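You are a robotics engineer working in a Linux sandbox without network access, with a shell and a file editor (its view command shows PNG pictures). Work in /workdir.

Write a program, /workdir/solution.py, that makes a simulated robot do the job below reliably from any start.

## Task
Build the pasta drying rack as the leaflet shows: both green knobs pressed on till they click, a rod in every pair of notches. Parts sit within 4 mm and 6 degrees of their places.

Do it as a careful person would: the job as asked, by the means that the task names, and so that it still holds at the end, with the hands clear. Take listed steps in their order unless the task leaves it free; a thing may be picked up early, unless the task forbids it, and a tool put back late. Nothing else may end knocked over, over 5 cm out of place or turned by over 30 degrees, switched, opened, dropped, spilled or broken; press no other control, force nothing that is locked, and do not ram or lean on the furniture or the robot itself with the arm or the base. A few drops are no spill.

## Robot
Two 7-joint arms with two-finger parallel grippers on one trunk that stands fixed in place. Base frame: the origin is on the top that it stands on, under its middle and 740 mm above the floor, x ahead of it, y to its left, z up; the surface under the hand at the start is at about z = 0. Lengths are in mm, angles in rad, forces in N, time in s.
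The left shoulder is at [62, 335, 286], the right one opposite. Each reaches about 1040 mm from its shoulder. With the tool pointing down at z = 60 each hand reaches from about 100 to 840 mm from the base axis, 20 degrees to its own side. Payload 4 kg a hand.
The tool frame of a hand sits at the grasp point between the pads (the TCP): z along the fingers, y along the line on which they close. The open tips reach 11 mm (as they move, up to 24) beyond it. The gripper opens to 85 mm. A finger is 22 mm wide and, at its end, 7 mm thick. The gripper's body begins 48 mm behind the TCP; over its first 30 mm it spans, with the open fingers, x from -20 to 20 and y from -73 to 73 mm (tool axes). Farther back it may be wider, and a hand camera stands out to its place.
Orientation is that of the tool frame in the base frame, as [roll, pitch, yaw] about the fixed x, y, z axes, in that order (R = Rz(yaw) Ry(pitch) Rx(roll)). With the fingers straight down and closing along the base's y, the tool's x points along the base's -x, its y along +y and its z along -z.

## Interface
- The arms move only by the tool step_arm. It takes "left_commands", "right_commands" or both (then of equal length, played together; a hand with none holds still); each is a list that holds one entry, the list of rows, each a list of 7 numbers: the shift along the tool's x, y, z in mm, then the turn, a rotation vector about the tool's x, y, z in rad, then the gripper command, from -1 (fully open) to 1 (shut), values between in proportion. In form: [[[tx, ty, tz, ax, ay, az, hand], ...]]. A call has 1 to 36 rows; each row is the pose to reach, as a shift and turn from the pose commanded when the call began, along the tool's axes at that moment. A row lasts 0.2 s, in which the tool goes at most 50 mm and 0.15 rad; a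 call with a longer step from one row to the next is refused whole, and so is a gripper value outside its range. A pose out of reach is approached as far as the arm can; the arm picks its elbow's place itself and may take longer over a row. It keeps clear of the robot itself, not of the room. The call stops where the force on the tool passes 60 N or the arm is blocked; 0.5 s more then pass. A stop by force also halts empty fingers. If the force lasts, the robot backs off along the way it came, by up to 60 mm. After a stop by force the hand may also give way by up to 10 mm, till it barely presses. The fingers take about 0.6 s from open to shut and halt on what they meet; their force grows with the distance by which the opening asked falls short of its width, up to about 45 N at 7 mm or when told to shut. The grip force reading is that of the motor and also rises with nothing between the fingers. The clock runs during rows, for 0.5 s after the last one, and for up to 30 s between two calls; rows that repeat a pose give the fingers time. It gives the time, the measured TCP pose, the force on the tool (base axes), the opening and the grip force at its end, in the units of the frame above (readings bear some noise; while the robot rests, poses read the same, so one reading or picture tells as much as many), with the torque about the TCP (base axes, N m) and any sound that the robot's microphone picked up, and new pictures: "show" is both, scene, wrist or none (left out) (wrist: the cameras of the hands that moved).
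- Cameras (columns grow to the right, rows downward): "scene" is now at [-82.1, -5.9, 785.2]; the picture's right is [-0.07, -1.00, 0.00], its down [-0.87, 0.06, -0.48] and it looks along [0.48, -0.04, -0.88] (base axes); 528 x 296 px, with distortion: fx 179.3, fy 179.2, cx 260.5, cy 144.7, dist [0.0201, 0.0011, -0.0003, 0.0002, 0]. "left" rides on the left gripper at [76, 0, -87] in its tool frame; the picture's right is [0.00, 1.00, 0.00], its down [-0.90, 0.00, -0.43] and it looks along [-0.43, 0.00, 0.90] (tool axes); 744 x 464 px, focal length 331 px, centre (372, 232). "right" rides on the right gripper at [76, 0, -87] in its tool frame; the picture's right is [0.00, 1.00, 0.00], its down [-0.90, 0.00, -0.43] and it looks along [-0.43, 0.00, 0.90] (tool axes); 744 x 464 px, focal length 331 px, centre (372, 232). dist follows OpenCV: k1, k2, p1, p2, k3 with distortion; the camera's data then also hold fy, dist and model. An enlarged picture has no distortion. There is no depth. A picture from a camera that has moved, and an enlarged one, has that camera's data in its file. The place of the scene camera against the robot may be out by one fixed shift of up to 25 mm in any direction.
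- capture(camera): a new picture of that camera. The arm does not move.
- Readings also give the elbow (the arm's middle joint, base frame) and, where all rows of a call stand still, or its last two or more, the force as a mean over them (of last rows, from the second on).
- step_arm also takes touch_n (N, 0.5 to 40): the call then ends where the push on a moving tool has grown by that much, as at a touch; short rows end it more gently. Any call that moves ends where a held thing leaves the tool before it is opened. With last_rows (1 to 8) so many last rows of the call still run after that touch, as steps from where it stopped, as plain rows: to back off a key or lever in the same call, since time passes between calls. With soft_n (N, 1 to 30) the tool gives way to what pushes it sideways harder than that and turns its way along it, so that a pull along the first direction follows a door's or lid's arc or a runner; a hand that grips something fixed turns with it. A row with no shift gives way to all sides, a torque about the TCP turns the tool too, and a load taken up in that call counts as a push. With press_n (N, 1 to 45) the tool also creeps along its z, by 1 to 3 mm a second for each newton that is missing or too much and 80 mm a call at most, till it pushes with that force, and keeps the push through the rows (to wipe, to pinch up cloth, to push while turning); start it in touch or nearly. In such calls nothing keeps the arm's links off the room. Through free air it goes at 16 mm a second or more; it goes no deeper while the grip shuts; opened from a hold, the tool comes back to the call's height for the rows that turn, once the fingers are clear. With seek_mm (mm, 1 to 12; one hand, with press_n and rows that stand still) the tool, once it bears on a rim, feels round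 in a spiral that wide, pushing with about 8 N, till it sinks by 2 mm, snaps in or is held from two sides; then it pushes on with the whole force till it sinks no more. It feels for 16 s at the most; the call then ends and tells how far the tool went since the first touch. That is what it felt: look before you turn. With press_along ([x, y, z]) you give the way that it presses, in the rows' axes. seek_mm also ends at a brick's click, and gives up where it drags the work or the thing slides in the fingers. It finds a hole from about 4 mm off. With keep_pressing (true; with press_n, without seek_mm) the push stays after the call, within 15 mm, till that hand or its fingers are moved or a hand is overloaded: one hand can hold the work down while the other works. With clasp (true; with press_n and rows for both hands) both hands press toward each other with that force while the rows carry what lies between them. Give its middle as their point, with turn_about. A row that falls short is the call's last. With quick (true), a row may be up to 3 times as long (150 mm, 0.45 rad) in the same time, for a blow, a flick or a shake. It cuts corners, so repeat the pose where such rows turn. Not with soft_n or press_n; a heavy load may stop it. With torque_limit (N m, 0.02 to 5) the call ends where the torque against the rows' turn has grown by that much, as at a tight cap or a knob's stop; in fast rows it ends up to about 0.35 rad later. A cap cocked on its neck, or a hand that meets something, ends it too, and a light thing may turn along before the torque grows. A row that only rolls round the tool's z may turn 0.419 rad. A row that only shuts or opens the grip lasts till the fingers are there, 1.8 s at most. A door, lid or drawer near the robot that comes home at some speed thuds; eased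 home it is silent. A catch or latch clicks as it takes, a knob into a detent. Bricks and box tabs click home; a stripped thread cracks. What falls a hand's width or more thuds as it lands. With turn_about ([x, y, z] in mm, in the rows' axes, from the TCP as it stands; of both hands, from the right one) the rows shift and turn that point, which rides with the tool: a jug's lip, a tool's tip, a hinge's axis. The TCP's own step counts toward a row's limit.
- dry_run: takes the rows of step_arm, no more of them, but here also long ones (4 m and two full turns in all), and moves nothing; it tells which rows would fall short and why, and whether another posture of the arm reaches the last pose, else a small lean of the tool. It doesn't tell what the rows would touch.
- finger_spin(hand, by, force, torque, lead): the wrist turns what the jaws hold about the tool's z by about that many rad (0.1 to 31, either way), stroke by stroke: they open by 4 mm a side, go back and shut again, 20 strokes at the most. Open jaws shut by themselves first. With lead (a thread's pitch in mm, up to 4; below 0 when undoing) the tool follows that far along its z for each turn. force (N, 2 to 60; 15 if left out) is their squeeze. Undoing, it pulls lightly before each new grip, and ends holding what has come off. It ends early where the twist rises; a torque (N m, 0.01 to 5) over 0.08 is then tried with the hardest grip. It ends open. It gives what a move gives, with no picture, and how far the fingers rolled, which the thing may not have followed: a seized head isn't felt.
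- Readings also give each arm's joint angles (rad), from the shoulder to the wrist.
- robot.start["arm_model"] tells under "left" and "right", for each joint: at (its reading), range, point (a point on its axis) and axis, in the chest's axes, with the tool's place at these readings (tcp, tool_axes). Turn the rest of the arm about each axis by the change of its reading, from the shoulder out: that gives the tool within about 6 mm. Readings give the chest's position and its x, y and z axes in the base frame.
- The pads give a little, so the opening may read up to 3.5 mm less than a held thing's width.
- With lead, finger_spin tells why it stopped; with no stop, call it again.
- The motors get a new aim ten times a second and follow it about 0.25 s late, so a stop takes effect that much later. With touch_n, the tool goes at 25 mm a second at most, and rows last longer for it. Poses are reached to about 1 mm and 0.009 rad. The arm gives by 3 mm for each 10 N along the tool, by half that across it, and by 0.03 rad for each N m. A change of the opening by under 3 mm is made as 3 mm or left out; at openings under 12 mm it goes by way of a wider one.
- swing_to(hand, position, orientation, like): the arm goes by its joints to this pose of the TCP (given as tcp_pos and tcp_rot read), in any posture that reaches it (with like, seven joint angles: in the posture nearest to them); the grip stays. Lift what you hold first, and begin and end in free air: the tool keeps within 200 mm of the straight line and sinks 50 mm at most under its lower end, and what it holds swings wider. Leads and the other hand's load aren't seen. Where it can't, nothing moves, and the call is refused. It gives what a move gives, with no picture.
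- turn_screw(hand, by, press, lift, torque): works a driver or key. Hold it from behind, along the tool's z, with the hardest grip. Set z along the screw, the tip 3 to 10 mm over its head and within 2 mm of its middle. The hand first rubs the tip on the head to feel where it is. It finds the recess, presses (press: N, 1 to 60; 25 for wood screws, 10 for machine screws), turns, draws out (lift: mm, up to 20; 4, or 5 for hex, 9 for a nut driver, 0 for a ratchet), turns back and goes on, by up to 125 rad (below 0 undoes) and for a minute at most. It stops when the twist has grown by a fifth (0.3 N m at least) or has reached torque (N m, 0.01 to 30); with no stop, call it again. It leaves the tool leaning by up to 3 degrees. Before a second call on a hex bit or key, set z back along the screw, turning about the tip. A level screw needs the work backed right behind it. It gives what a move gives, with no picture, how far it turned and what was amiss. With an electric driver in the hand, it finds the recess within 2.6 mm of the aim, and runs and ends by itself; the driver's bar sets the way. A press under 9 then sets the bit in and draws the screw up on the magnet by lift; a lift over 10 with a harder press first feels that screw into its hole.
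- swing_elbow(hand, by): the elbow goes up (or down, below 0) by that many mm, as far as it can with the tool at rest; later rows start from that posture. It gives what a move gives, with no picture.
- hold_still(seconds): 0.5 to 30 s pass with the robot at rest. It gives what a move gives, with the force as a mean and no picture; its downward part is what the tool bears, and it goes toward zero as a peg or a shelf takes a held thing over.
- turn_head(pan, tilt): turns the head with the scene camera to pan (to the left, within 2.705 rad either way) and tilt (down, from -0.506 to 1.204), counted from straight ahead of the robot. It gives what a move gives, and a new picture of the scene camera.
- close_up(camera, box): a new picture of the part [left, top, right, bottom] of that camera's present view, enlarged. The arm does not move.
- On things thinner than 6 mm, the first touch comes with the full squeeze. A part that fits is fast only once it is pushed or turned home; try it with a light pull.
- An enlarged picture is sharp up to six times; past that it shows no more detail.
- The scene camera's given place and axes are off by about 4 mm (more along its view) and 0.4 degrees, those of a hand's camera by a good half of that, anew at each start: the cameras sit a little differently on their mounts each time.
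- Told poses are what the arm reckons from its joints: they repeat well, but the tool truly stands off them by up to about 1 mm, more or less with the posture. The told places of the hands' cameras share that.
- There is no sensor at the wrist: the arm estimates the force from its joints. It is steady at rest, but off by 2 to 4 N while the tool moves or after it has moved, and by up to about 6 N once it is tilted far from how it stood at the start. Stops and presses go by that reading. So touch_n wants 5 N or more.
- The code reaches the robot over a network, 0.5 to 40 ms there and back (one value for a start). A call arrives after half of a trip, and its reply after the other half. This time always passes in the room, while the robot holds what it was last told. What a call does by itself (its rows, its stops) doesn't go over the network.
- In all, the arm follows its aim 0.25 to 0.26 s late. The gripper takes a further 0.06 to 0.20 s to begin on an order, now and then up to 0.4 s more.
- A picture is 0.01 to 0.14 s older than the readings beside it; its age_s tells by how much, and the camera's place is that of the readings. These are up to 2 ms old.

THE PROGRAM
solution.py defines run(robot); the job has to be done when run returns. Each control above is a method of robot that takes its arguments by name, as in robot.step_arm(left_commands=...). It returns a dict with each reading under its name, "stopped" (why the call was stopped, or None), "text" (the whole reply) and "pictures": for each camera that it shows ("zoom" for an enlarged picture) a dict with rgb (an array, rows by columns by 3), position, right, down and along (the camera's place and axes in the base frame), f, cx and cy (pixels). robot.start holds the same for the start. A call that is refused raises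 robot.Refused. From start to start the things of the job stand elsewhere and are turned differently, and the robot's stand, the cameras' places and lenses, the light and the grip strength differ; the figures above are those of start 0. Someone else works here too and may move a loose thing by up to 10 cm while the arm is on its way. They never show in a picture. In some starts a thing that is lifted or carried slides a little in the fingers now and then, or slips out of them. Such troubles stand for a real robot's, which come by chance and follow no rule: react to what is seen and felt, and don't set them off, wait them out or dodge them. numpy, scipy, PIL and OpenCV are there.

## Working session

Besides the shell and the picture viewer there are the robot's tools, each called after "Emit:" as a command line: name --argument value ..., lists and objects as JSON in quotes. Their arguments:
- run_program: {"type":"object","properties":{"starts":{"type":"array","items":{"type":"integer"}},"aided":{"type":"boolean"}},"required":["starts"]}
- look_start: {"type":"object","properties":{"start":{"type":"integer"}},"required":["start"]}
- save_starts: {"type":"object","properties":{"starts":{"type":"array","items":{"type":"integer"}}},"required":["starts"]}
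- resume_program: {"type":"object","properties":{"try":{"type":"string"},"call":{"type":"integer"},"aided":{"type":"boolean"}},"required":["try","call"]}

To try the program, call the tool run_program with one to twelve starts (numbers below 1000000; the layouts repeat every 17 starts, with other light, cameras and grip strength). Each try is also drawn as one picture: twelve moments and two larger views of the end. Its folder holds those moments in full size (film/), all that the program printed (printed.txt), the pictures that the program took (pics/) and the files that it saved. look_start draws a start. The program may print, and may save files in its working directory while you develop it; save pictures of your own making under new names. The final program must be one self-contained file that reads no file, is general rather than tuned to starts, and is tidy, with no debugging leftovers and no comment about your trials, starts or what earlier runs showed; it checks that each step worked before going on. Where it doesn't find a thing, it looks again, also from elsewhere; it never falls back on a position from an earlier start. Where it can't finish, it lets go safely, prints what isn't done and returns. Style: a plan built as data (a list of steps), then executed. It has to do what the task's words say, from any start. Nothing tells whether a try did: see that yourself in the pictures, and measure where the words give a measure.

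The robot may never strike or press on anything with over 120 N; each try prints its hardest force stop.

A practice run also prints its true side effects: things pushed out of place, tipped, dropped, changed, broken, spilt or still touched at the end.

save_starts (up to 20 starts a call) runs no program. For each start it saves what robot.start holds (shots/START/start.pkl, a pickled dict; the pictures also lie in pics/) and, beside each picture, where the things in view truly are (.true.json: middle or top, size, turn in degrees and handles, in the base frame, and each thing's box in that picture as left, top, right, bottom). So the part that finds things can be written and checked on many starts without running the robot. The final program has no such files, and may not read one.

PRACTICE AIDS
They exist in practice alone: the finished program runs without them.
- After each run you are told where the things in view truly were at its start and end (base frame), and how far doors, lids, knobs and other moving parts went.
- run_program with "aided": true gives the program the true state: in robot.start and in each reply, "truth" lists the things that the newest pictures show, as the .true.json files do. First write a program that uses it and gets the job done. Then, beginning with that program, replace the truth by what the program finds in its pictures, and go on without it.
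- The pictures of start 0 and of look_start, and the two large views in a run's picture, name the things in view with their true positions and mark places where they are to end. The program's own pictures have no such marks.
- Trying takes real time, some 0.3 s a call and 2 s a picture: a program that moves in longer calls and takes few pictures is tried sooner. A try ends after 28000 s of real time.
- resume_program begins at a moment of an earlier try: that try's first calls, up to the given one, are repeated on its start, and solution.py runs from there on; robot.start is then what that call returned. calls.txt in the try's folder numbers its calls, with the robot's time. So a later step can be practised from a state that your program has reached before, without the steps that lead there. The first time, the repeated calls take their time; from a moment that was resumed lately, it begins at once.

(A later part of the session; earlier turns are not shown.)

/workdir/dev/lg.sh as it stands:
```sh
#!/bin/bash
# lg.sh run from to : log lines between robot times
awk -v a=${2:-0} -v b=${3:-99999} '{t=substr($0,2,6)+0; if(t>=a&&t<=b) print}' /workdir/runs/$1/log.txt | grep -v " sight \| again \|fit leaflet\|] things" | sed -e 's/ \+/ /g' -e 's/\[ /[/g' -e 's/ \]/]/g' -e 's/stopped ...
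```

```bash
cd /workdir && for d in runs/020_start*; do r=$(basename $d); echo "== $r"; dev/lg.sh $r 0 9999 220 | grep -B4 "TROUBLE" | grep -v "fit inspect" | cut -c1-220; dev/lg.sh $r 0 9999 | tail -1; done 2>/dev/null | grep -v "^--" | head -120
```

```text
== 020_start29
[368.0] fit examine knob [418.1 355.4 6.7] rpy[-0.1 0. -2.2] sup 0.96 fill 0.99 found 330 miss 24 len 353 #37 moved [-0.7 0.6 0.2] rpy[-0.1 0. 0.9] 
[375.4] fit held knob (1) [418.2 355.3 7.1] rpy[0.3 0.7 -152.1] sup 0.97 fill 0.77 found 119 miss 4 len 123 #38 moved [-0.3 0.1 0.] rpy[0.2 0.6 -0.]  grip [0.5 0.1 29.8] rpy[-179.8 -0.6 -180.]
[376.7] route left [[418.0, 356.0, 72.0], [304.0, 247.0, 304.0], [160.0, -65.0, 339.0]]
[379.6] reply left [305.4 226.1 306.1] rpy[-166.7 -0.9 24.4] w 0.0 F [1.9 -0.2 -0.3] ['heard: thud', 'stopped in row 1 (left hand): the held thing left the tool; the commanded pose is now the measured one']
[379.6] TROUBLE Trouble('the part has slipped out') ['carry_out:1939', 'insert:1863', 'sight:1839', 'travel:1261']
[1048.4] END cpu 117.666078443
== 020_start30
[213.3] STEP arm 1 cpu 37
[213.3] choice right cost 0.7 thing [305. 250. 22.] grasp (57, 13) lean 0 tool [302.6 192.5 37.2] rpy[-180. -0.2 87.9] setdown False q [1.06 0.82 0. 1.15 -0. 1.17 0.48]
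[231.4] fit examine arm [304.7 249.1 8.7] rpy[0. -0.2 87.9] sup 0.92 fill 0.80 found 1368 miss 104 len 732 #15 moved [-0.4 -0. -0.1] rpy[0. 0. -0.1] 
[241.4] TROUBLE Trouble("the arm wasn't caught") ['carry_out:1932', 'seize:1787']
[914.7] END cpu 121.874387679
== 020_start31
[741.5] END cpu 86.923198498
== 020_start32
[835.2] END cpu 96.389487885
== 020_start33
[245.5] STEP arm 2 cpu 39
[245.5] choice left cost 2.9 thing [194. 503. 21.] grasp (57, 13) lean 0 tool [161. 550.6 33.3] rpy[-180. -3.3 -54.7] setdown False q [-1.13 0.25 0. 2.23 -0.08 0.7 2.15]
[252.5] fit examine arm [193.6 501.9 7.5] rpy[-0.1 2.6 125.1] sup 0.63 fill 0.87 found 1126 miss 337 len 720 #21 moved [-0. 1.5 -0.7] rpy[-0.1 -0.7 -0.2] 
[252.5] TROUBLE Trouble("the arm isn't where it was") ['carry_out:1930', 'approach:1767', 'examine:1758']
[890.7] END cpu 187.6247337
== 020_start34
[133.3] choice left cost 0.1 thing [443. 310. 135.] grasp (0, 190) lean 0.0 tool [442.9 309.8 215.5] rpy[-179.9 -0. -83.4] setdown False q [0.08 0.07 0. 1.75 0. 1.33 1.38]
[151.8] fit examine post [443.3 309.4 8.] rpy[-0. 0.1 5.] sup 0.95 fill 0.84 found 703 miss 81 len 439 #3 moved [0.2 -0.4 -2.5] rpy[-0. 0.1 -1.6] 
[158.7] fit held post (1) [443.1 309.4 7.8] rpy[0.3 0.2 95.] sup 0.89 fill 0.91 found 277 miss 52 len 226 #4 moved [0.3 -0.2 -1.1] rpy[-0. 0.1 -0.1]  grip [0.6 -0.2 205.8] rpy[180. -0.1 -179.9]
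[162.8] reply left [432.1 -12.1 287.1] rpy[179.4 -2.2 -146.5] w 0.0 F [-0.1 0.8 -0.2] ['stopped in row 12 (left hand): the held thing left the tool; the commanded pose is now the measured one']
[162.8] TROUBLE Trouble('the part has slipped out') ['carry_out:1939', 'insert:1863', 'sight:1839', 'travel:1261']
[590.8] fit examine rod [435.1 -395. 25.9] rpy[0. -0.1 89.9] sup 0.99 fill 0.92 found 745 miss 6 len 752 #53 moved [-2.6 -0.2 2.1] rpy[0. -1.2 -0.1] 
[597.6] fit held rod (1) [436.4 -394.5 27.9] rpy[0.1 -0.7 -90.2] sup 1.00 fill 0.91 found 174 miss 0 len 174 #54 moved [-0.6 0.1 2.2] rpy[0. -1.1 -0.2]  grip [-50.5 0.1 8.6] rpy[-180. 1.1 -179.8]
[598.8] route right [[436.0, -344.0, 72.0], [462.0, -376.0, 268.0], [358.0, -209.0, 318.0]]
[603.4] fit held rod (3) [362.3 -266. 286.4] rpy[-0.4 27.2 -86.3] sup 0.90 fill 0.85 found 165 miss 53 len 219 #55 moved [6.6 -1.8 -20.3] rpy[-0.4 27. -0.8]  grip [-57.4 -1.7 28.8] rpy[179.6 -25.9 -179.]
[603.4] TROUBLE Trouble("the seat can't be reached with this grip") ['carry_out:1939', 'insert:1863', 'sight:1836']
[676.8] STEP rod 1 cpu 106
[676.8] TROUBLE Trouble('there is no place to set the part down') ['carry_out:1928', 'set_down:1903']
[758.2] STEP rod 1 cpu 121
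[758.2] TROUBLE Trouble('there is no place to set the part down') ['carry_out:1928', 'set_down:1903']
[844.2] STEP rod 1 cpu 136
[844.2] TROUBLE Trouble('there is no place to set the part down') ['carry_out:1928', 'set_down:1903']
[926.2] STEP rod 1 cpu 151
[926.2] TROUBLE Trouble('there is no place to set the part down') ['carry_out:1928', 'set_down:1903']
[1007.9] STEP rod 1 cpu 165
[1007.9] TROUBLE Trouble('there is no place to set the part down') ['carry_out:1928', 'set_down:1903']
[1007.9] END cpu 165.676699625
== 020_start35
[181.3] choice left cost 0.1 thing [466. 224. 130.] grasp (0, 190) lean 0.0 tool [466.1 224.3 210.8] rpy[180. -0. -89.9] setdown False q [0.22 0.39 0. 1.35 -0. 1.41 1.34]
[188.6] fit examine post [466.4 225.1 7.3] rpy[-0.1 0. 0.7] sup 0.99 fill 0.84 found 728 miss 70 len 462 #9 moved [0.3 0.9 1.4] rpy[-0. 0. 0.5] 
[195.3] fit held post (1) [466.3 225. 7.6] rpy[-0. 0.1 90.6] sup 0.95 fill 0.93 found 278 miss 31 len 209 #10 moved [-0.8 -1.4 -0.1] rpy[-0.5 0. 0.1]  grip [0.3 -1.4 205.4] rpy[179.5 -0. 179.9]
[196.8] reply left [466.7 225.1 254.6] rpy[179.6 0. -89.5] w 11.9 F [-2. 0.2 -2.2] ['stopped in row 4 (left hand): the held thing left the tool; the commanded pose is now the measured one']
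[196.8] TROUBLE Trouble('a move fell short') ['carry_out:1935', 'move:1010']
[877.5] END cpu 119.325799869
== 020_start36
[775.9] END cpu 88.552095386
== 020_start42
[216.2] STEP arm 1 cpu 40
[216.2] choice right cost 0.6 thing [298. 352. 20.] grasp (57, 13) lean 0 tool [302.2 295.1 35.1] rpy[-180. 0.1 94.5] setdown False q [1.27 0.96 0. 0.85 -0. 1.33 0.38]
[223.9] route right [[129.0, -670.0, 399.0], [261.0, 179.0, 308.0], [252.0, 291.0, 140.0]]
[237.3] fit examine arm [297.2 352.2 9.4] rpy[-0. -0.2 94.5] sup 1.00 fill 0.83 found 1421 miss 21 len 711 #15 moved [0.4 0.5 2.8] rpy[-0.1 -0.3 -0.] 
[246.0] TROUBLE Trouble("the arm wasn't caught") ['carry_out:1932', 'seize:1787']
[995.9] END cpu 137.412699528
== 020_start43
[258.2] STEP arm 2 cpu 42
[258.2] choice right cost 1.6 thing [299. 331. 23.] grasp (57, 13) lean 0 tool [299.3 274. 38.1] rpy[-179.9 -0.5 90.] setdown False q [1.12 1.01 -0. 0.74 -0.01 1.38 0.45]
[265.0] fit examine arm [300.2 329.5 8.6] rpy[0.1 -0.2 89.9] sup 0.93 fill 0.78 found 1388 miss 68 len 729 #21 moved [-1.8 -0.9 -1.5] rpy[0. 0.3 -0.1] 
[273.9] TROUBLE Trouble("the arm wasn't caught") ['carry_out:1932', 'seize:1787']
[401.0] fit examine arm [239.1 352.4 9.1] rpy[0.1 -0.3 90.6] sup 0.95 fill 0.77 found 1415 miss 65 len 741 #29 moved [-1.6 -1.4 -0.5] rpy[0. -0.3 -0.3] 
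[408.0] fit held arm (1) [239. 352.2 8.8] rpy[-0.2 0.3 -89.4] sup 1.00 fill 1.00 found 372 miss 6 len 179 #30 moved [0.2 0.8 -0.1] rpy[0.1 -0.2 -0.2]  grip [56.3 0.8 29.7] rpy[-179.9 0.2 -179.8]
[409.6] route right [[238.0, 295.0, 101.0], [299.0, 224.0, 280.0], [365.0, -47.0, 336.0]]
[411.1] reply right [282.1 255.3 213.9] rpy[178.2 1.4 93.5] w 0.0 F [2.5 0. 1.4] ['stopped in row 4 (right hand): the held thing left the tool; the commanded pose is now the measured one']
[411.1] TROUBLE Trouble('the part has slipped out') ['carry_out:1939', 'insert:1863', 'sight:1839', 'travel:1261']
[1053.4] END cpu 150.948575659
== 020_start44
[898.1] END cpu 100.190098772
== 020_start45
[212.9] STEP arm 1 cpu 37
[212.9] choice right cost 0.7 thing [292. 240. 21.] grasp (57, 13) lean 0 tool [290.2 182.6 36.5] rpy[-180. -0.1 87.8] setdown False q [1.07 0.78 0. 1.22 -0. 1.13 0.47]
[233.2] fit examine arm [292.1 240. 9.3] rpy[0. -0.1 88.] sup 0.95 fill 0.79 found 1407 miss 42 len 713 #15 moved [0.4 0.2 1.2] rpy[-0. -0. 0.2] 
[241.9] TROUBLE Trouble("the arm wasn't caught") ['carry_out:1932', 'seize:1787']
[917.4] END cpu 116.56530742
```

```bash
cd /workdir && for r in 020_start30 020_start42 020_start43 020_start45 020_start33; do echo == $r; grep "] things" runs/$r/log.txt | head -2 | grep -o "('arm', [^)]*)\|('bar', [^)]*)" | tr '\n' ' '; echo; done; dev/lg.sh 020_start35 180 290 200 | grep -v route; dev/lg.sh 020_start33 245 345 200 | grep -v route
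```

```text
== 020_start30
('arm', [305, 250, 22]) ('arm', [120, 117, 13]) ('bar', [383, 278, 14]) ('arm', [120, 117, 13]) ('arm', [226, 267, 21]) ('bar', [384, 277, 14]) 
== 020_start42
('arm', [298, 352, 20]) ('arm', [406, 483, 20]) ('bar', [355, 357, 13]) ('arm', [246, 364, 19]) ('arm', [406, 483, 20]) ('bar', [355, 357, 13]) 
== 020_start43
('arm', [299, 331, 23]) ('arm', [193, 217, 23]) ('bar', [366, 372, 16]) ('arm', [186, -8, 237]) ('arm', [238, 354, 23]) ('bar', [366, 372, 15]) 
== 020_start45
('arm', [292, 240, 21]) ('arm', [180, 354, 13]) ('bar', [349, 238, 14]) ('arm', [180, 354, 13]) ('arm', [240, 238, 20]) ('bar', [350, 237, 15]) 
== 020_start33
('arm', [302, 492, 21]) ('arm', [194, 503, 21]) ('bar', [359, 497, 14]) ('arm', [190, 237, 235]) ('bar', [358, 498, 14]) 
[181.3] fit inspect post 1 [262.7 -250.3 20.7] rpy[0. 0.2 39.6] sup 1.00 fill 0.80 found 339 miss 20 len 234 #8 moved [-0.6 0.5 -1.5] rpy[0. 0.2 0.2] 
[181.3] STEP post 2 cpu 34
[181.3] choice left cost 0.1 thing [466. 224. 130.] grasp (0, 190) lean 0.0 tool [466.1 224.3 210.8] rpy[180. -0. -89.9] setdown False q [0.22 0.39 0. 1.35 -0. 1.41 1.34]
[188.6] fit examine post [466.4 225.1 7.3] rpy[-0.1 0. 0.7] sup 0.99 fill 0.84 found 728 miss 70 len 462 #9 moved [0.3 0.9 1.4] rpy[-0. 0. 0.5] 
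[195.3] fit held post (1) [466.3 225. 7.6] rpy[-0. 0.1 90.6] sup 0.95 fill 0.93 found 278 miss 31 len 209 #10 moved [-0.8 -1.4 -0.1] rpy[-0.5 0. 0.1]  grip [0.3 -1.4 205.4] rpy[179.5 -0. 179.9]
[196.8] reply left [466.7 225.1 254.6] rpy[179.6 0. -89.5] w 11.9 F [-2. 0.2 -2.2] ['stopped in row 4 (left hand): the held thing left the tool; the commanded pose is now the measured one']
[196.8] TROUBLE Trouble('a move fell short') ['carry_out:1935', 'move:1010']
[203.9] fit held post (2) [433.7 350. 22.3] rpy[0.1 0. 60.2] sup 0.99 fill 0.97 found 455 miss 13 len 368 #11 moved [-0.1 0.5 -38.2] rpy[0.1 -0.2 -0.1]  grip [0.4 -1.3 243.6] rpy[179.6 0.2 179.9]
[203.9] setdown [435. 350. 0.] rpy[0. 0. 60.]
[207.1] reply left [435.4 350.5 243.1] rpy[179.5 -0.1 -120.] w 11.9 F [-0.7 0.1 -0.3] ["touch
[270.4] fit inspect post 1 [263.1 -251.2 22.4] rpy[-0.1 0.1 39.5] sup 0.95 fill 0.73 found 1431 miss 154 len 891 #12 moved [-0.7 -0.2 0.6] rpy[-0.1 0.1 0.2] 
[270.4] fit inspect post 2 [425.1 -121.8 21.5] rpy[0.1 -0.2 39.8] sup 0.20 fill 0.08 found 554 miss 1860 len 1399 #13 moved [-3.3 -2.8 -0.2] rpy[0.1 -0.2 0.5] 
[270.4] fit inspect arm 1 [263.6 -249.1 223.] rpy[0.1 0.7 126.6] sup 0.25 fill 0.14 found 753 miss 3114 len 1902 #14 moved [1. -1.3 0.6] rpy[0.1 0.7 -2.7] 
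[270.4] fit inspect knob 1 [263.4 -252.5 260.4] rpy[-0. 0. 39.3] sup 0.33 fill 0.00 found 89 miss 182 len 271 #15 moved [-1.1 -1.5 -0.5] rpy[-0. 0. 0.] 
[270.4] STEP post 2 cpu 66
[270.4] choice left cost 0.4 thing [433. 350. 124.] grasp (0, 190) lean 0.0 tool [433.2 350.2 204.7] rpy[180. 0. -29.6] setdown False q [0.06 0.11 0. 1.73 -0. 1.3 0.45]
[245.5] fit inspect arm 1 [189.5 238.7 220.9] rpy[0. -0.2 94.9] sup 0.97 fill 0.96 found 730 miss 139 len 464 #20 moved [2.1 0.1 -1.4] rpy[0. -0.2 0.] 
[245.5] STEP arm 2 cpu 39
[245.5] choice left cost 2.9 thing [194. 503. 21.] grasp (57, 13) lean 0 tool [161. 550.6 33.3] rpy[-180. -3.3 -54.7] setdown False q [-1.13 0.25 0. 2.23 -0.08 0.7 2.15]
[252.5] fit examine arm [193.6 501.9 7.5] rpy[-0.1 2.6 125.1] sup 0.63 fill 0.87 found 1126 miss 337 len 720 #21 moved [-0. 1.5 -0.7] rpy[-0.1 -0.7 -0.2] 
[252.5] TROUBLE Trouble("the arm isn't where it was") ['carry_out:1930', 'approach:1767', 'examine:1758']
[319.3] fit inspect post 1 [189.7 236.8 21.8] rpy[-0. -0. 6.2] sup 0.93 fill 0.90 found 1313 miss 273 len 1000 #22 moved [0.4 -0.5 -0.1] rpy[-0. -0. 1.4] 
[319.3] fit inspect post 2 [399.4 255.9 21.9] rpy[0.1 -0.1 3.3] sup 0.95 fill 0.85 found 2073 miss 243 len 1470 #23 moved [0.8 0.8 -0.1] rpy[0.1 -0.1 -1.6] 
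[319.3] fit inspect arm 1 [189.4 237.3 222.4] rpy[1.2 -0. 94.9] sup 0.98 fill 0.96 found 4121 miss 184 len 1977 #24 moved [0.3 0.3 0.6] rpy[1.2 -0. 0.] 
[319.3] fit inspect arm 2 [398.1 257.2 222.6] rpy[0.1 -0.3 94.3] sup 0.15 fill 0.10 found 709 miss 3886 len 2016 #25 moved [1.9 0.7 0.7] rpy[0.1 -0.3 -0.5] 
[319.3] fit inspect tie bar [293. 247.3 247.4] rpy[0. 0.6 6.9] sup 0.19 fill 0.26 found 525 miss 1937 len 1636 #26 moved [-1.2 1.2 -0.4] rpy[0. 0.6 1.8] 
[319.3] fit inspect knob 1 [190.6 237.5 259.7] rpy[-0. 0. 4.9] sup 0.23 fill 0.00 found 91 miss 288 len 379 #27 moved [0.9 0.5 -0.6] rpy[-0. 0. -0.] 
[319.3] fit inspect knob 2 [399.2 254.5 260.7] rpy[-0. -0. 4.9] sup 0.27 fill 0.00 found 100 miss 257 len 356 #28 moved [0.2 -0.9 0.4] rpy[-0. -0. 0.] 
```

```bash
cd /workdir && cat src/d_vision.py
```

```text
# ----------------------------------------------------------------------------
# Pictures, colours and the fitting of shapes to pictures
# ----------------------------------------------------------------------------

CAMERA_MOUNT = pose((76, 0, -87), np.array([[0, -0.902, -0.4317], [1, 0, 0], [0, -0.4317, 0.902]]))
SPACING = 4.0


def ramp(values, low, high):
    return np.clip((values - low) / (high - low), 0, 1)


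def tints(rgb):
    """Redness, yellowness and brightness, on a log scale."""
    log = np.log(np.asarray(rgb, np.float32) + 4)
    return np.stack([log[..., 0] - log[..., 1], log[..., 1] - log[..., 2], log.mean(axis=-1)], axis=-1)


def table_tint(rgb):
    """The tint of the bare table top, which is the commonest bright, yellowish colour in view."""
    values = tints(cv2.GaussianBlur(rgb[:300], (0, 0), 1.5)[::3, ::3]).reshape(-1, 3)
    values = values[values[:, 2] > np.percentile(values[:, 2], 40)]
    centre = np.array([0.16, 0.27, np.median(values[:, 2])])
    for radius in (0.16, 0.12, 0.09, 0.07):
        near = np.linalg.norm(values[:, :2] - centre[:2], axis=1) < radius
        if near.sum() > 50:
            centre = np.median(values[near], axis=0)
    return centre


def likeness(colour, tint):
    """How much tints, taken relative to the table's, look like a material (0 to 1)."""
    red, yellow, light = np.moveaxis(tint, -1, 0)
    if colour == "walnut":
        return ramp(red - 0.6 * np.maximum(yellow, 0), 0.0, 0.09) * ramp(-light, 0.15, 0.4) * ramp(-yellow, -0.35, -0.2)
    if colour == "green":
        return ramp(-red, 0.24, 0.4) * ramp(yellow, -0.2, -0.05)
    if colour == "brass":
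        return ramp(yellow - np.maximum(red, 0), 0.22, 0.42) * ramp(red, -0.25, -0.12)
    if colour == "marble":
        return ramp(-yellow, 0.05, 0.12) * ramp(light, -0.3, -0.05)
    if colour == "beech":
        return ramp(yellow + red, 0.05, 0.17) * ramp(yellow - 0.7 * red, -0.02, 0.05) * ramp(-yellow, -0.6, -0.45)
    return ramp(-np.hypot(red, yellow), -0.14, -0.08) * ramp(light, -0.6, -0.4)


@dataclass(eq=False)
class Camera:
    """A hand camera: the table's tint in its pictures, and how it sits off its told pose."""
    table: np.ndarray
    correction: np.ndarray = field(default_factory=lambda: np.eye(4))


class View:
    """A picture of a hand camera, with the camera's and the tool's pose in the base frame."""

    def __init__(self, picture, width, source):
        axes = np.array([picture["right"], picture["down"], picture["along"]], float).T
        self.told = pose(picture["position"], Rotation.from_matrix(axes).as_matrix())
        self.tool = self.told @ inverse(CAMERA_MOUNT)
        self.source = source
        self.focal = float(picture["f"])
        self.coarseness = np.sqrt(self.focal / 331)
        self.centre = np.array([picture["cx"], picture["cy"]], float) - 0.5
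        self.image = cv2.GaussianBlur(np.asarray(picture["rgb"], np.float32), (0, 0), 0.7)
        self.size = np.array(self.image.shape[1::-1])
        self.gripper = gripper_shape(width)
        DEBUG('view', self, width)
        self.load = []
        self.table = np.r_[source.table[:2], table_brightness(picture["rgb"], source.table)]

    @property
    def camera(self):
        return self.told @ self.source.correction

    def project(self, points):
        return project(self, apply(inverse(self.camera), points))

    def depth(self, points):
        return apply(inverse(self.camera), points)[..., 2]

    def inside(self, pixels, margin=3):
        return ((pixels >= margin) & (pixels <= self.size - 1 - margin)).all(axis=-1)

    def sample(self, pixels):
        grid = np.asarray(pixels, np.float32)
        return cv2.remap(self.image, grid[..., 0], grid[..., 1], cv2.INTER_LINEAR, borderMode=cv2.BORDER_REPLICATE)

    def like(self, colour, rgb=None):
        return likeness(colour, tints(self.image if rgb is None else rgb) - self.table)

    def sees(self, points, others=()):
        """Whether the points are in the picture and hidden neither by the fingers nor by other things."""
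        seen = self.inside(self.project(points)) & (self.depth(points) > 20)
        for shape, place, grow in [(self.gripper, self.tool, 1.2)] + [(o.shape, o.pose, 0.3) for o in [*self.load, *others]]:
            if seen.any():
                back = inverse(place)
                seen[seen] = ~shape.blocks(apply(back, points[seen]), apply(back, self.camera[:3, 3]), grow)
        return seen

    def unhidden(self, things=()):
        """A mask of the picture that leaves out the fingers and the things."""
        mask = np.ones(self.image.shape[:2], np.uint8)
        for shape, place in [(self.gripper, self.tool)] + [(thing.shape, thing.pose) for thing in [*self.load, *things]]:
            for corners in (apply(place, hull) for hull in shape.hulls):
                if self.depth(corners).min() > 5:
                    cv2.fillConvexPoly(mask, cv2.convexHull(np.int32(self.project(corners))), 0)
        return cv2.erode(mask, np.ones((5, 5), np.uint8))


def project(view, local):
    return view.centre + view.focal * local[..., :2] / np.maximum(local[..., 2:], 1.0)


@dataclass
class Trace:
    """Points on the visible edges of one material in one view, and the picture's edges near each."""
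    view: View
    colour: str
    points: np.ndarray
    pixels: np.ndarray
    normals: np.ndarray
    outline: np.ndarray
    scale: np.ndarray
    offsets: np.ndarray = None
    strengths: np.ndarray = None


def trace(view, shape, place, others=()):
    """Where the shape's edges should appear, a Trace for each material. On an outline the normals point outward."""
    to_camera = inverse(view.camera) @ place
    back = inverse(to_camera)
    tracks = []
    for part in shape.parts:
        edges = [part.edges]
        for vertices in part.rounds:
            hull = cv2.convexHull(np.float32(project(view, apply(to_camera, vertices))), returnPoints=False)[:, 0]
            edges.append(np.stack([vertices[hull], vertices[np.roll(hull, -1)]], axis=1))
        edges = np.concatenate(edges)
        counts = np.maximum(np.linalg.norm(edges[:, 1] - edges[:, 0], axis=1) / 0.4, 1).astype(int)
        which = np.repeat(np.arange(len(edges)), counts)
        step = ((edges[:, 1] - edges[:, 0]) / counts[:, None])[which]
        points = edges[which, 0] + step * (np.arange(len(which)) - (np.cumsum(counts) - counts)[which] + 0.5)[:, None]
        local = apply(to_camera, points)
        pixels = project(view, local)
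        along = project(view, apply(to_camera, points + step)) - pixels
        run = np.cumsum(np.minimum(np.linalg.norm(along, axis=1), 50)) // (SPACING * view.coarseness)
        keep = np.flatnonzero((np.diff(run, prepend=0) > 0) & view.inside(pixels) & (local[:, 2] > 20))
        keep = keep[~shape.blocks(points[keep], back[:3, 3], -0.15)]
        keep = keep[view.sees(apply(place, points[keep]), others)]
        if len(keep) < 3:
            continue
        pixels, scale = pixels[keep], view.focal / local[keep, 2]
        normals = unit(along[keep] @ [[0, 1], [-1, 0]])
        covered = []
        for side in (-1, 1):
            probe = pixels + side * normals * np.maximum(1.0, 0.4 * scale)[:, None]
            rays = np.c_[(probe - view.centre) / view.focal, np.ones(len(probe))] * 3000
            covered.append(part.blocks(apply(back, rays), back[:3, 3]))
        normals[covered[1] & ~covered[0]] *= -1
        outline = covered[0] != covered[1]
        shown = outline | (which[keep] < len(part.edges))
        if shown.any():
            tracks.append(Trace(view, part.colour, *(a[shown] for a in (points[keep], pixels, normals, outline, scale))))
    return tracks


def match(track, reach):
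    """Notes the strongest edges of the picture within reach (mm) across each traced point."""
    view = track.view
    span = np.clip(reach * track.scale, 2.5, 50.0)[:, None]
    offsets = np.arange(-np.ceil(span.max()) - 2, np.ceil(span.max()) + 2.1, 0.5)
    grid = track.pixels[:, None] + offsets[None, :, None] * track.normals[:, None]
    sideways = (track.normals @ [[0, 1], [-1, 0]])[:, None] * view.coarseness
    profile = sum(view.sample(grid + k * sideways) for k in (-1.2, 0, 1.2)) / 3
    slope = np.linalg.norm(profile[:, 5:-3] - profile[:, 3:-5], axis=2)
    contrast = slope / (np.linalg.norm(profile[:, 4:-4], axis=2) + 40)
    like = view.like(track.colour, profile)
    border = np.maximum(like[:, :-8] - like[:, 8:], -0.3)
    offsets = offsets[4:-4]
    before, after = np.roll(slope, 1, axis=1), np.roll(slope, -1, axis=1)
    peak = (slope >= before) & (slope > after) & (np.abs(offsets) < span) & view.inside(grid[:, 4:-4], 1)
    strength = peak * ramp(contrast, 0.012, 0.06) * (1 + np.minimum(contrast, 0.3)) * np.where(
        track.outline[:, None], 0.3 + 0.7 * border, 0.35)
    fine = np.clip(0.5 * (before - after) / np.minimum(before - 2 * slope + after, -1e-6), -1, 1)
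    best = np.argsort(-strength, axis=1)[:, :5]
    track.offsets = np.take_along_axis(offsets + 0.5 * fine, best, axis=1)
    track.strengths = np.take_along_axis(strength, best, axis=1)
    return track


def settle(tracks, frames_of, values, sigma, reach, starts=1):
    """The values (prior: zero, within sigma) that best lay the tracks on the pictures' edges, and their spread.

    frames_of(values) gives each track's camera-from-shape pose. The search is begun at so many
    starts, spread over the reach, so that it isn't caught by a neighbouring parallel edge.
    """
    def across(guess):
        return np.concatenate([((project(t.view, apply(frame, t.points)) - t.pixels) * t.normals).sum(axis=1)
                               for t, frame in zip(tracks, frames_of(guess))])

    jac = np.stack([(across(values + step) - across(values - step)) / 0.002 for step in np.diag(sigma * 0.001)], axis=1)
    offsets, strengths, scale = (np.concatenate([getattr(t, name) for t in tracks]).astype(np.float32)
                                 for name in ("offsets", "strengths", "scale"))
    offsets -= across(values)[:, None]
    noise = np.concatenate([np.full(len(t.points), 0.45 * t.view.coarseness) for t in tracks])
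    share = np.concatenate([np.full(len(t.points), (1 + len(t.points) / 30) ** -0.5) for t in tracks])
    outer = (jac[:, :, None] * jac[:, None]).reshape(len(jac), -1)
    eye, here = np.eye(len(values)), values / sigma
    modes = np.linalg.eigh(jac.T @ jac)[1]
    extent = np.minimum(1.0, 0.6 * reach / np.percentile(np.abs(jac @ modes) / scale[:, None] + 1e-9, 98, axis=0))
    changes = (np.random.default_rng(0).normal(size=(starts, len(values))) * extent) @ modes.T
    changes[0] = 0
    for factor in (0.45, 0.3, 0.2, 0.13, 0.08, 0.05, 0.05):
        width = np.maximum(factor * reach * scale, 1.3 * noise).astype(np.float32)
        miss = offsets - (changes @ jac.T).astype(np.float32)[..., None]
        pull = strengths / (1 + (miss / width[:, None]) ** 2) ** 2
        nearest = pull.argmax(axis=2)
        pull = pull.max(axis=2) * share
        weight = pull / noise**2
        normal = (weight @ outer).reshape(-1, *eye.shape) + eye
        wanted = offsets[np.arange(len(offsets)), nearest]
        changes = np.linalg.solve(normal, ((weight * wanted) @ jac - here)[..., None])[..., 0]
    best = np.argmax(pull.sum(axis=1) - 0.5 * ((here + changes) ** 2).sum(axis=1))
    return values + changes[best] * sigma, sigma * np.sqrt(np.diag(np.linalg.inv(normal[best])))


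def search_rounds(reach):
    """The reach (mm) and the number of starts of each round of a fit."""
    rounds = []
    while reach > 1.6:
        rounds.append((reach, 60))
        reach /= 2.2
    return rounds + [(1.5, 12), (0.8, 1)]


@dataclass
class Fit:
    """A fitted pose. found, missed: mm of its edges that the pictures show and lack. length: of its outline alone.
    support: the share of the outline that is found. fill: how much the colour inside is the part's own.
    """
    pose: np.ndarray
    spread: np.ndarray = None
    found: float = 0.0
    missed: float = 0.0
    length: float = 0.0
    support: float = 0.0
    fill: float = 0.0

    @property
    def evidence(self):
        return self.found - 0.8 * self.missed

    @property
    def good(self):
        return self.length > 20 and self.support > (0.65 if self.fill > 0.35 else 0.8)


def fit(shape, start, views, sigma, reach, others=(), frame=None):
    """Fits the shape's pose to the views. sigma: how far it may shift and turn in the frame (default: at its middle)."""
    if frame is None:
        frame = start @ shift(*np.mean(shape.bounds, axis=0))
    sigma, inner = np.asarray(sigma, float), inverse(frame) @ start
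    values, spread = np.zeros(6), sigma

    def placed(guess):
        return frame @ pose(guess[:3], guess[3:]) @ inner

    for width, starts in search_rounds(reach):
        tracks = [match(t, width) for view in views for t in trace(view, shape, placed(values), others)]
        if not tracks:
            return Fit(start, sigma)
        backs = [inverse(t.view.camera) for t in tracks]
        values, spread = settle(tracks, lambda guess: np.array(backs) @ placed(guess), values, sigma, width, starts)
    return judge(shape, placed(values), views, others, spread)


def judge(shape, place, views, others=(), spread=None):
    """How well the views bear out that the shape is at this place."""
    columns = []
    for track in [match(t, 0.8) for view in views for t in trace(view, shape, place, others)]:
        near = np.abs(track.offsets) < np.maximum(1.1, 0.6 * track.scale)[:, None]
        inward = track.pixels - track.normals * np.maximum(2.0, 1.2 * track.scale)[:, None]
        columns.append(np.c_[(near & (track.strengths > 0.08)).any(axis=1), track.outline,
                             SPACING * track.view.coarseness / track.scale,
                             track.view.like(track.colour, track.view.sample(inward[None]))[0]])
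    if not columns or not np.concatenate(columns)[:, 1].any():
        return Fit(place, spread)
    hits, outline, lengths, fills = np.concatenate(columns).T
    outline = outline > 0
    return Fit(place, spread, lengths @ hits, lengths @ (1 - hits), lengths[outline].sum(), hits[outline].mean(), fills[outline].mean())


def table_brightness(rgb, table):
    """The table's brightness in this picture, whose exposure is its own."""
    values = tints(cv2.GaussianBlur(rgb, (0, 0), 1.5)[::4, ::4]).reshape(-1, 3)
    bare = (np.linalg.norm(values[:, :2] - table[:2], axis=1) < 0.07) & (values[:, 2] > table[2] - 0.6)
    return float(np.median(values[bare, 2])) if bare.mean() > 0.03 else table[2]


def exposure_step(view, zoomed, box):
    """How much brighter an enlarged picture is than the part of the view that it shows."""
    left, top, right, bottom = np.round(box).astype(int)
    return float(tints(zoomed.image[::4, ::4])[..., 2].mean() - tints(view.image[top:bottom, left:right])[..., 2].mean())


def calibrate(cameras, views, base, others):
    """Corrects the cameras' poses, and the base's, so that all views agree on the base."""
    sigma = np.r_[5, 5, 0.3, 0.001, 0.001, 0.03, np.tile([2, 2, 2.5, 0.004, 0.004, 0.004], len(cameras))]
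    level = shift(*base.pose[:2, 3]) @ spin(Z, yaw_of(base.pose))
    values = np.r_[np.zeros(6), np.ravel([[*c.correction[:3, 3], *turn_of(c.correction)] for c in cameras])]

    def poses(guess):
        change, *corrections = (pose(six[:3], six[3:]) for six in guess.reshape(-1, 6))
        return level @ change, dict(zip(cameras, corrections))

    def frames_of(guess):
        place, corrections = poses(guess)
        return [inverse(t.view.told @ corrections[t.view.source]) @ place for t in tracks]

    places = [fit(base.shape, level, [view], [5, 5, 3, 0.003, 0.003, 0.02], 9, others).pose for view in views]
    for reach, width in ((1.2, 12), (1.2, 4), (1.5, 1.5), (0.8, 0.8)):
        tracks = [match(t, reach) for view, place in zip(views, places) for t in trace(view, base.shape, place, others)]
        values = settle(tracks, frames_of, values, sigma, width)[0]
        base.pose, corrections = poses(values)
        places = places if width > 4 else [base.pose] * len(views)
        for camera in cameras:
            camera.correction = corrections[camera]
```

```bash
cd /workdir && for d in runs/01[89]_start* runs/020_start*; do r=$(basename $d); [ -f $d/log.txt ] && dev/lg.sh $r 0 9999 200 | awk -v r=$r '/STEP/{s=$0} /fit held/{t=$0} /left the tool/{print r, s, "|", substr(t,1,8), "|", substr($0,1,90)}'; done; ls runs | head -60 | tr '\n' ' '
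```

```text
018_start2 [136.0] STEP post 1 cpu 43 | [168.6]  | [179.0] reply left [499.5 264.2 349.5] rpy[176.9 4.8 -101.4] w 0.0 F [-1.3 -0.6 1.4] ['hea
019_start25 [135.4] STEP post 1 cpu 33 | [161.8]  | [164.9] reply left [407.3 154.9 276.8] rpy[179.1 0.8 -127.9] w 0.0 F [-0.7 -0.2 -0.1] ['st
019_start28 [400.5] STEP tie bar cpu 74 | [429.7]  | [431.5] reply right [349. 266.8 71.4] rpy[-179.7 -0.2 88.1] w 0.0 F [-2.2 0.1 -0.7] ['stop
020_start29 [357.1] STEP knob 1 cpu 45 | [375.4]  | [379.6] reply left [305.4 226.1 306.1] rpy[-166.7 -0.9 24.4] w 0.0 F [1.9 -0.2 -0.3] ['hea
020_start34 [133.3] STEP post 1 cpu 32 | [158.7]  | [162.8] reply left [432.1 -12.1 287.1] rpy[179.4 -2.2 -146.5] w 0.0 F [-0.1 0.8 -0.2] ['st
020_start35 [181.3] STEP post 2 cpu 34 | [195.3]  | [196.8] reply left [466.7 225.1 254.6] rpy[179.6 0. -89.5] w 11.9 F [-2. 0.2 -2.2] ['stopp
020_start43 [359.2] STEP arm 2 cpu 67 | [408.0]  | [411.1] reply right [282.1 255.3 213.9] rpy[178.2 1.4 93.5] w 0.0 F [2.5 0. 1.4] ['stopped
002_start0 003_start0 004_start0 005_start0 006_start0 007_start0 008_start0 009_start0 010_start0 011_start0 012_start0 013_start0 014_start0 015_start0 015_start10 015_start16 015_start3 016_start1 016_start11 016_start12 016_start13 016_start14 016_start2 016_start4 016_start5 016_start6 016_start7 016_start8 016_start9 017_start15 018_start0 018_start1 018_start2 018_start5 019_start17 019_start18 019_start19 019_start20 019_start21 019_start22 019_start23 019_start24 019_start25 019_start26 019_start27 019_start28 020_start29 020_start30 020_start31 020_start32 020_start33 020_start34 020_start35 020_start36 020_start42 020_start43 020_start44 020_start45 
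```

```bash
cd /workdir && dev/lg.sh 019_start17 0 9999 200 | awk '/STEP rod 1/{p=1} p' | grep -v "route\|fit mate" | head -60
```

```text
[563.5] STEP rod 1 cpu 67
[563.5] choice right cost 4.5 thing [436. -393. 29.] grasp (-50, 0) lean 0.0 tool [436.3 -343.4 41.9] rpy[-180. -0.1 89.8] setdown False q [-0.04 0.46 0. 1.82 -0. 0.86 1.61]
[578.5] fit examine rod [435.3 -394.5 26.6] rpy[0. -0.1 90.] sup 0.99 fill 1.00 ev 763 len 780 #66 moved [-1.1 0.8 -2.8] rpy[-0. 0. 0.2] 
[585.5] fit held rod (1) [435.5 -394.1 27.6] rpy[0.1 -0.4 -90.1] sup 1.00 fill 1.00 ev 177 len 177 #67 moved [-0.8 -0.1 0.9] rpy[0. -0.6 0.]  grip [-49.4 -0.1 11.5] rpy[-180. 0.6 180.]
[591.5] fit held rod (1) [362.2 -258.8 310.5] rpy[-0. 0. -84.9] sup 1.00 fill 1.00 ev 371 len 371 #68 moved [-0. -0. -0.5] rpy[-0. 0.1 -0.]  grip [-49.4 -0.1 12.] rpy[180. 0.5 -180.]
[595.3] fit held rod (1) [345.8 -69.8 285.] rpy[0. 0.3 -84.8] sup 1.00 fill 1.00 ev 369 len 369 #69 moved [-0. -0.1 -0.3] rpy[-0. 0.2 -0.]  grip [-49.4 -0.2 12.4] rpy[180. 0.3 -179.9]
[600.0] insert rod 1 short 2.9 rel [-0.3 -0.2 2.9] rpy[0. 0.2 0.2] F [0.4 -1.3 2.1]
[604.4] fit inspect rod 1 [345.5 -69. 244.4] rpy[-0. 0.1 95.] sup 0.96 fill 1.00 ev 414 len 454 #72 moved [-0.7 0.2 -0.4] rpy[-0. 0.1 0.] 
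[604.4] STEP rod 2 cpu 72
[604.4] choice right cost 5.3 thing [395. -392. 24.] grasp (-50, 0) lean 0.0 tool [394.9 -341.9 34.3] rpy[-180. 1.9 90.3] setdown False q [0. 0.22 0. 2.26 0.05 0.66 1.53]
[614.6] fit examine rod [395.5 -394.3 26.8] rpy[0. 0. 90.] sup 0.97 fill 1.00 ev 719 len 764 #73 moved [-2.1 -0.4 3.1] rpy[0. -1.9 -0.3] 
[621.5] fit held rod (1) [395.4 -394.4 27.3] rpy[0.2 -0.1 -90.] sup 1.00 fill 1.00 ev 179 len 179 #74 moved [-0.6 0. 0.4] rpy[-0. -0.2 0.1]  grip [-49.4 0. 12.4] rpy[180. 0.2 179.9]
[628.4] fit held rod (1) [282.4 -265.6 302.7] rpy[-0. 6.4 -85.3] sup 0.98 fill 1.00 ev 371 len 377 #75 moved [-0.5 -0.1 -7.2] rpy[-0. 6.4 -0.1]  grip [-49. -0.1 19.6] rpy[180. -6.1 -179.9]
[630.5] fit held rod (1) [283.3 -265.9 309.] rpy[0.3 0.4 -84.9] sup 1.00 fill 1.00 ev 391 len 391 #76 moved [-0. -0. -0.2] rpy[-0. 0.1 -0.]  grip [-49. -0.1 19.8] rpy[180. -6.2 -179.9]
[634.4] fit held rod (1) [266.7 -76.3 283.8] rpy[0.2 0.3 -84.8] sup 1.00 fill 1.00 ev 401 len 401 #77 moved [-0. -0.1 -0.8] rpy[0. 0.4 -0.]  grip [-48.8 -0.2 20.5] rpy[180. -6.6 -179.9]
[638.9] insert rod 2 short 3.6 rel [0. 0. 3.6] rpy[0. 0.1 -0.2] F [-0.9 -2.2 2.3]
[643.5] fit inspect rod 2 [266. -72.1 244.5] rpy[-0. 1.1 95.] sup 0.94 fill 0.93 ev 406 len 459 #80 moved [3.4 -0.3 -0.2] rpy[-0. 1.1 0.1] 
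[643.5] STEP rod 2 cpu 77
[643.5] choice right cost 5.2 thing [355. -394. 27.] grasp (-50, 0) lean 0.0 tool [355.6 -444. 39.6] rpy[180. -0. -89.9] setdown False q [-0.44 0.18 0. 2.29 -0. 0.67 -1.13]
[656.1] fit examine rod [355.8 -394.3 25.] rpy[-0. 0.9 89.9] sup 0.97 fill 0.86 ev 718 len 772 #81 moved [-0.3 -0.3 -2.3] rpy[-0. 0.8 -0.2] 
[663.0] fit held rod (1) [355.6 -394.3 26.3] rpy[-0. 0.1 90.] sup 0.99 fill 0.94 ev 173 len 175 #82 moved [0.1 -0. 1.3] rpy[-0. -0.6 0.2]  grip [-50.1 -0. 11.6] rpy[180. 0.6 179.8]
[671.1] fit held rod (1) [249.9 113.3 300.4] rpy[-0.1 8.4 94.8] sup 0.98 fill 0.85 ev 363 len 372 #83 moved [-0.2 -0.1 -10.1] rpy[0. 8.4 -0.2]  grip [-50. -0.2 21.7] rpy[-180. -7.7 -180.]
[673.5] fit held rod (1) [249.9 113.7 308.4] rpy[-0.3 1.1 94.9] sup 1.00 fill 0.85 ev 388 len 388 #84 moved [0. 0. -1.4] rpy[0. 0.8 -0.]  grip [-49.9 -0.1 23.] rpy[-180. -8.5 -180.]
[677.5] fit held rod (1) [265.8 -77.4 285.4] rpy[-0. -0.1 95.] sup 0.98 fill 0.95 ev 392 len 404 #85 moved [-1.5 -0.1 0.3] rpy[0. -0.2 -0.1]  grip [-48.4 -0.2 22.5] rpy[-180. -8.3 -179.9]
[681.3] reply right [271. -126.7 270.5] rpy[180. 8.5 -84.9] w 11.5 F [-0.1 -0.5 1.3] ["touch
[681.3] insert rod 2 short 10.8 rel [-0. -0.5 10.8] rpy[0. -0.2 0.] F [-0.1 -0.5 1.3]
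[685.9] fit held rod (1) [249.2 114.8 308.1] rpy[-0.2 0.8 94.8] sup 1.00 fill 0.81 ev 388 len 390 #88 moved [1.5 0. -0.6] rpy[-0. 0.5 0.]  grip [-49.8 -0.2 23.3] rpy[-180. -8.7 -179.9]
[689.5] fit held rod (1) [265.5 -77.6 284.8] rpy[-0.2 -0.1 94.9] sup 0.98 fill 0.92 ev 393 len 406 #89 moved [-1.6 -0. 0.4] rpy[0. -0.2 -0.]  grip [-48.3 -0.2 22.6] rpy[-180. -8.5 -179.9]
[695.4] reply right [270.4 -125.5 270.4] rpy[-179.8 8.3 -85.] w 11.5 F [1.2 -2.3 1.1] ["touch
[695.4] insert rod 2 short 10.4 rel [0.9 0. 10.4] rpy[-0.2 0.2 -0.1] F [1.2 -2.3 1.1]
[699.7] fit held rod (1) [248.1 114.9 309.1] rpy[-0.2 0.1 95.3] sup 1.00 fill 0.81 ev 389 len 391 #92 moved [1.6 0. -0.3] rpy[-0. 0.2 0.]  grip [-49.8 -0.2 23.2] rpy[-180. -8.7 -179.9]
[703.4] fit held rod (1) [265.2 -77.4 283.9] rpy[-0.1 0.2 95.1] sup 0.98 fill 0.95 ev 395 len 406 #93 moved [-1.1 -0. 0.2] rpy[0. -0.1 -0.]  grip [-48.7 -0.2 22.8] rpy[-180. -8.6 -179.9]
[708.1] reply right [272.1 -127. 270.6] rpy[-179.9 8.5 -84.8] w 11.5 F [0.8 -1.8 1.1] ["touch
[708.1] insert rod 2 short 10.6 rel [-0.2 0.3 10.6] rpy[-0.1 0.1 0.1] F [0.8 -1.8 1.1]
[713.2] fit held rod (1) [249.5 114.1 309.8] rpy[0.1 0.2 95.] sup 0.99 fill 0.83 ev 384 len 388 #96 moved [1.1 0. -0.3] rpy[-0. 0.2 0.]  grip [-49.8 -0.2 23.2] rpy[-180. -8.8 -179.9]
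[717.7] fit held rod (1) [266.3 -76.9 283.5] rpy[0.2 0.1 94.8] sup 0.98 fill 0.93 ev 398 len 408 #97 moved [-2.1 -0. 0.2] rpy[0. -0.1 -0.]  grip [-47.8 -0.2 22.6] rpy[-180. -8.7 -179.9]
[721.6] reply right [269.5 -125.4 270.2] rpy[179.8 8.7 -85.2] w 11.5 F [1.1 -0.5 3.5] ["touch
[721.6] insert rod 2 short 10.5 rel [0.5 -0.5 10.5] rpy[0.2 -0. -0.3] F [1.1 -0.5 3.5]
[726.9] fit held rod (1) [248. 114.8 309.3] rpy[-0.1 0.4 95.2] sup 1.00 fill 0.80 ev 393 len 393 #100 moved [2. 0. -0.2] rpy[-0. 0.2 0.]  grip [-49.7 -0.2 23.1] rpy[-180. -8.9 -179.9]
[731.5] fit held rod (1) [266.1 -77.1 280.6] rpy[-0.2 3.6 95.3] sup 0.98 fill 0.91 ev 388 len 402 #101 moved [-2. -0. -3.4] rpy[-0. 3.4 -0.]  grip [-47.2 -0.2 26.2] rpy[180. -12.3 -179.9]
[735.3] reply right [270.7 -124.6 270.6] rpy[-179.9 12.3 -84.5] w 11.5 F [-0.2 -2.1 2.] ["touch
[735.3] insert rod 2 short 10.5 rel [0.8 0.3 10.5] rpy[-0.1 -0. 0.4] F [-0.2 -2.1 2.]
[740.4] fit held rod (1) [250.5 107.9 308.4] rpy[-0.4 0.5 94.5] sup 0.99 fill 0.76 ev 385 len 392 #104 moved [-4.1 0. -0.7] rpy[-0. 0.4 0.]  grip [-43. -0.2 26.] rpy[-180. -12.7 -180.]
[745.1] fit held rod (1) [266.7 -88.2 284.6] rpy[-0.2 0.1 94.8] sup 1.00 fill 0.91 ev 394 len 400 #105 moved [-12. -0. 0.2] rpy[0. -0.2 -0.]  grip [-31.4 -0.2 23.2] rpy[180. -12.5 -179.9]
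[745.1] TROUBLE Trouble("the rod doesn't go in") ['carry_out:1899', 'insert:1837']
[757.6] fit held rod (1) [142.2 139.9 73.1] rpy[-0.1 -0.3 -180.] sup 0.95 fill 0.91 ev 192 len 204 #106 moved [12. -0. 0.3] rpy[0. -0.1 -0.]  grip [-43.2 -0.2 25.5] rpy[180. -12.4 -179.9]
[757.6] setdown [155. 140. 11.8] rpy[0. 0. 180.]
[760.6] reply right [203.1 140.6 34.3] rpy[-179.9 12.8 0.1] w 11.5 F [1. -1.4 1.1] ["touch
[808.1] fit inspect post 1 [315.6 -176.9 22.3] rpy[-0.1 0. 95.6] sup 0.91 fill 0.94 ev 469 len 489 #107 moved [-0.2 0.1 0.4] rpy[-0.1 0. 0.7] 
[808.1] fit inspect post 2 [297. 32.9 22.] rpy[-0.1 0.1 94.7] sup 0.97 fill 0.82 ev 1004 len 718 #108 moved [0.3 0.6 0.2] rpy[-0.1 0.1 -0.3] 
[808.1] fit inspect arm 1 [315.5 -176.6 222.7] rpy[-0.4 0.1 -175.] sup 0.94 fill 0.90 ev 2552 len 1555 #109 moved [-0.2 -0.1 0.4] rpy[-0.4 0.1 0.1] 
[808.1] fit inspect arm 2 [297.1 33.1 223.] rpy[0.9 -0.1 -175.4] sup 0.89 fill 0.82 ev 2112 len 1676 #110 moved [-0.5 0.3 1.] rpy[0.9 -0.1 -0.3] 
[808.1] fit inspect tie bar [306.3 -72.3 249.1] rpy[-0.2 -0.1 95.] sup 0.88 fill 0.85 ev 1301 len 1169 #111 moved [-0.6 -0.3 0.9] rpy[-0.2 -0.1 -0.1] 
[808.1] fit inspect knob 1 [315.2 -177. 260.7] rpy[-0.2 0.1 95.2] sup 1.00 fill 0.96 ev 191 len 191 #112 moved [-0.3 0. -0.1] rpy[-0.2 0.1 0.3] 
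[808.1] fit inspect knob 2 [297.1 33.7 258.8] rpy[0. 0.1 95.1] sup 0.75 fill 0.86 ev 68 len 141 #113 moved [0.3 -0.6 -1.7] rpy[0. 0.1 0.2] 
[808.1] fit inspect rod 1 [345.9 -69.1 244.7] rpy[0.1 0.1 95.1] sup 0.96 fill 0.99 ev 1243 len 1341 #114 moved [-0.9 0.3 -0.1] rpy[0.1 0.1 0.1] 
[808.1] fit inspect rod 2 [266.2 -74.9 244.9] rpy[0. 0. 95.] sup 0.84 fill 0.97 ev 891 len 1199 #115 moved [0.1 0.1 0.] rpy[0. 0. -0.] 
[808.1] fit inspect rod 3 [380.9 -65.1 246.1] rpy[0. -0.1 95.] sup 0.25 fill 0.03 ev -545 len 1481 #116 moved [0.3 0.1 1.3] rpy[0. -0.1 0.] 
[808.1] fit inspect rod 4 [228. -59.9 245.7] rpy[0. 0.2 94.8] sup 0.15 fill 0.01 ev -614 len 1144 #117 moved [18.3 2. 0.9] rpy[0. 0.2 -0.2] 
[808.1] fit inspect rod 5 [418.4 -79.6 245.2] rpy[0. -1.2 94.8] sup 0.20 fill 0.06 ev -541 len 1252 #118 moved [-17.4 -1. 0.4] rpy[0. -1.2 -0.2] 
```

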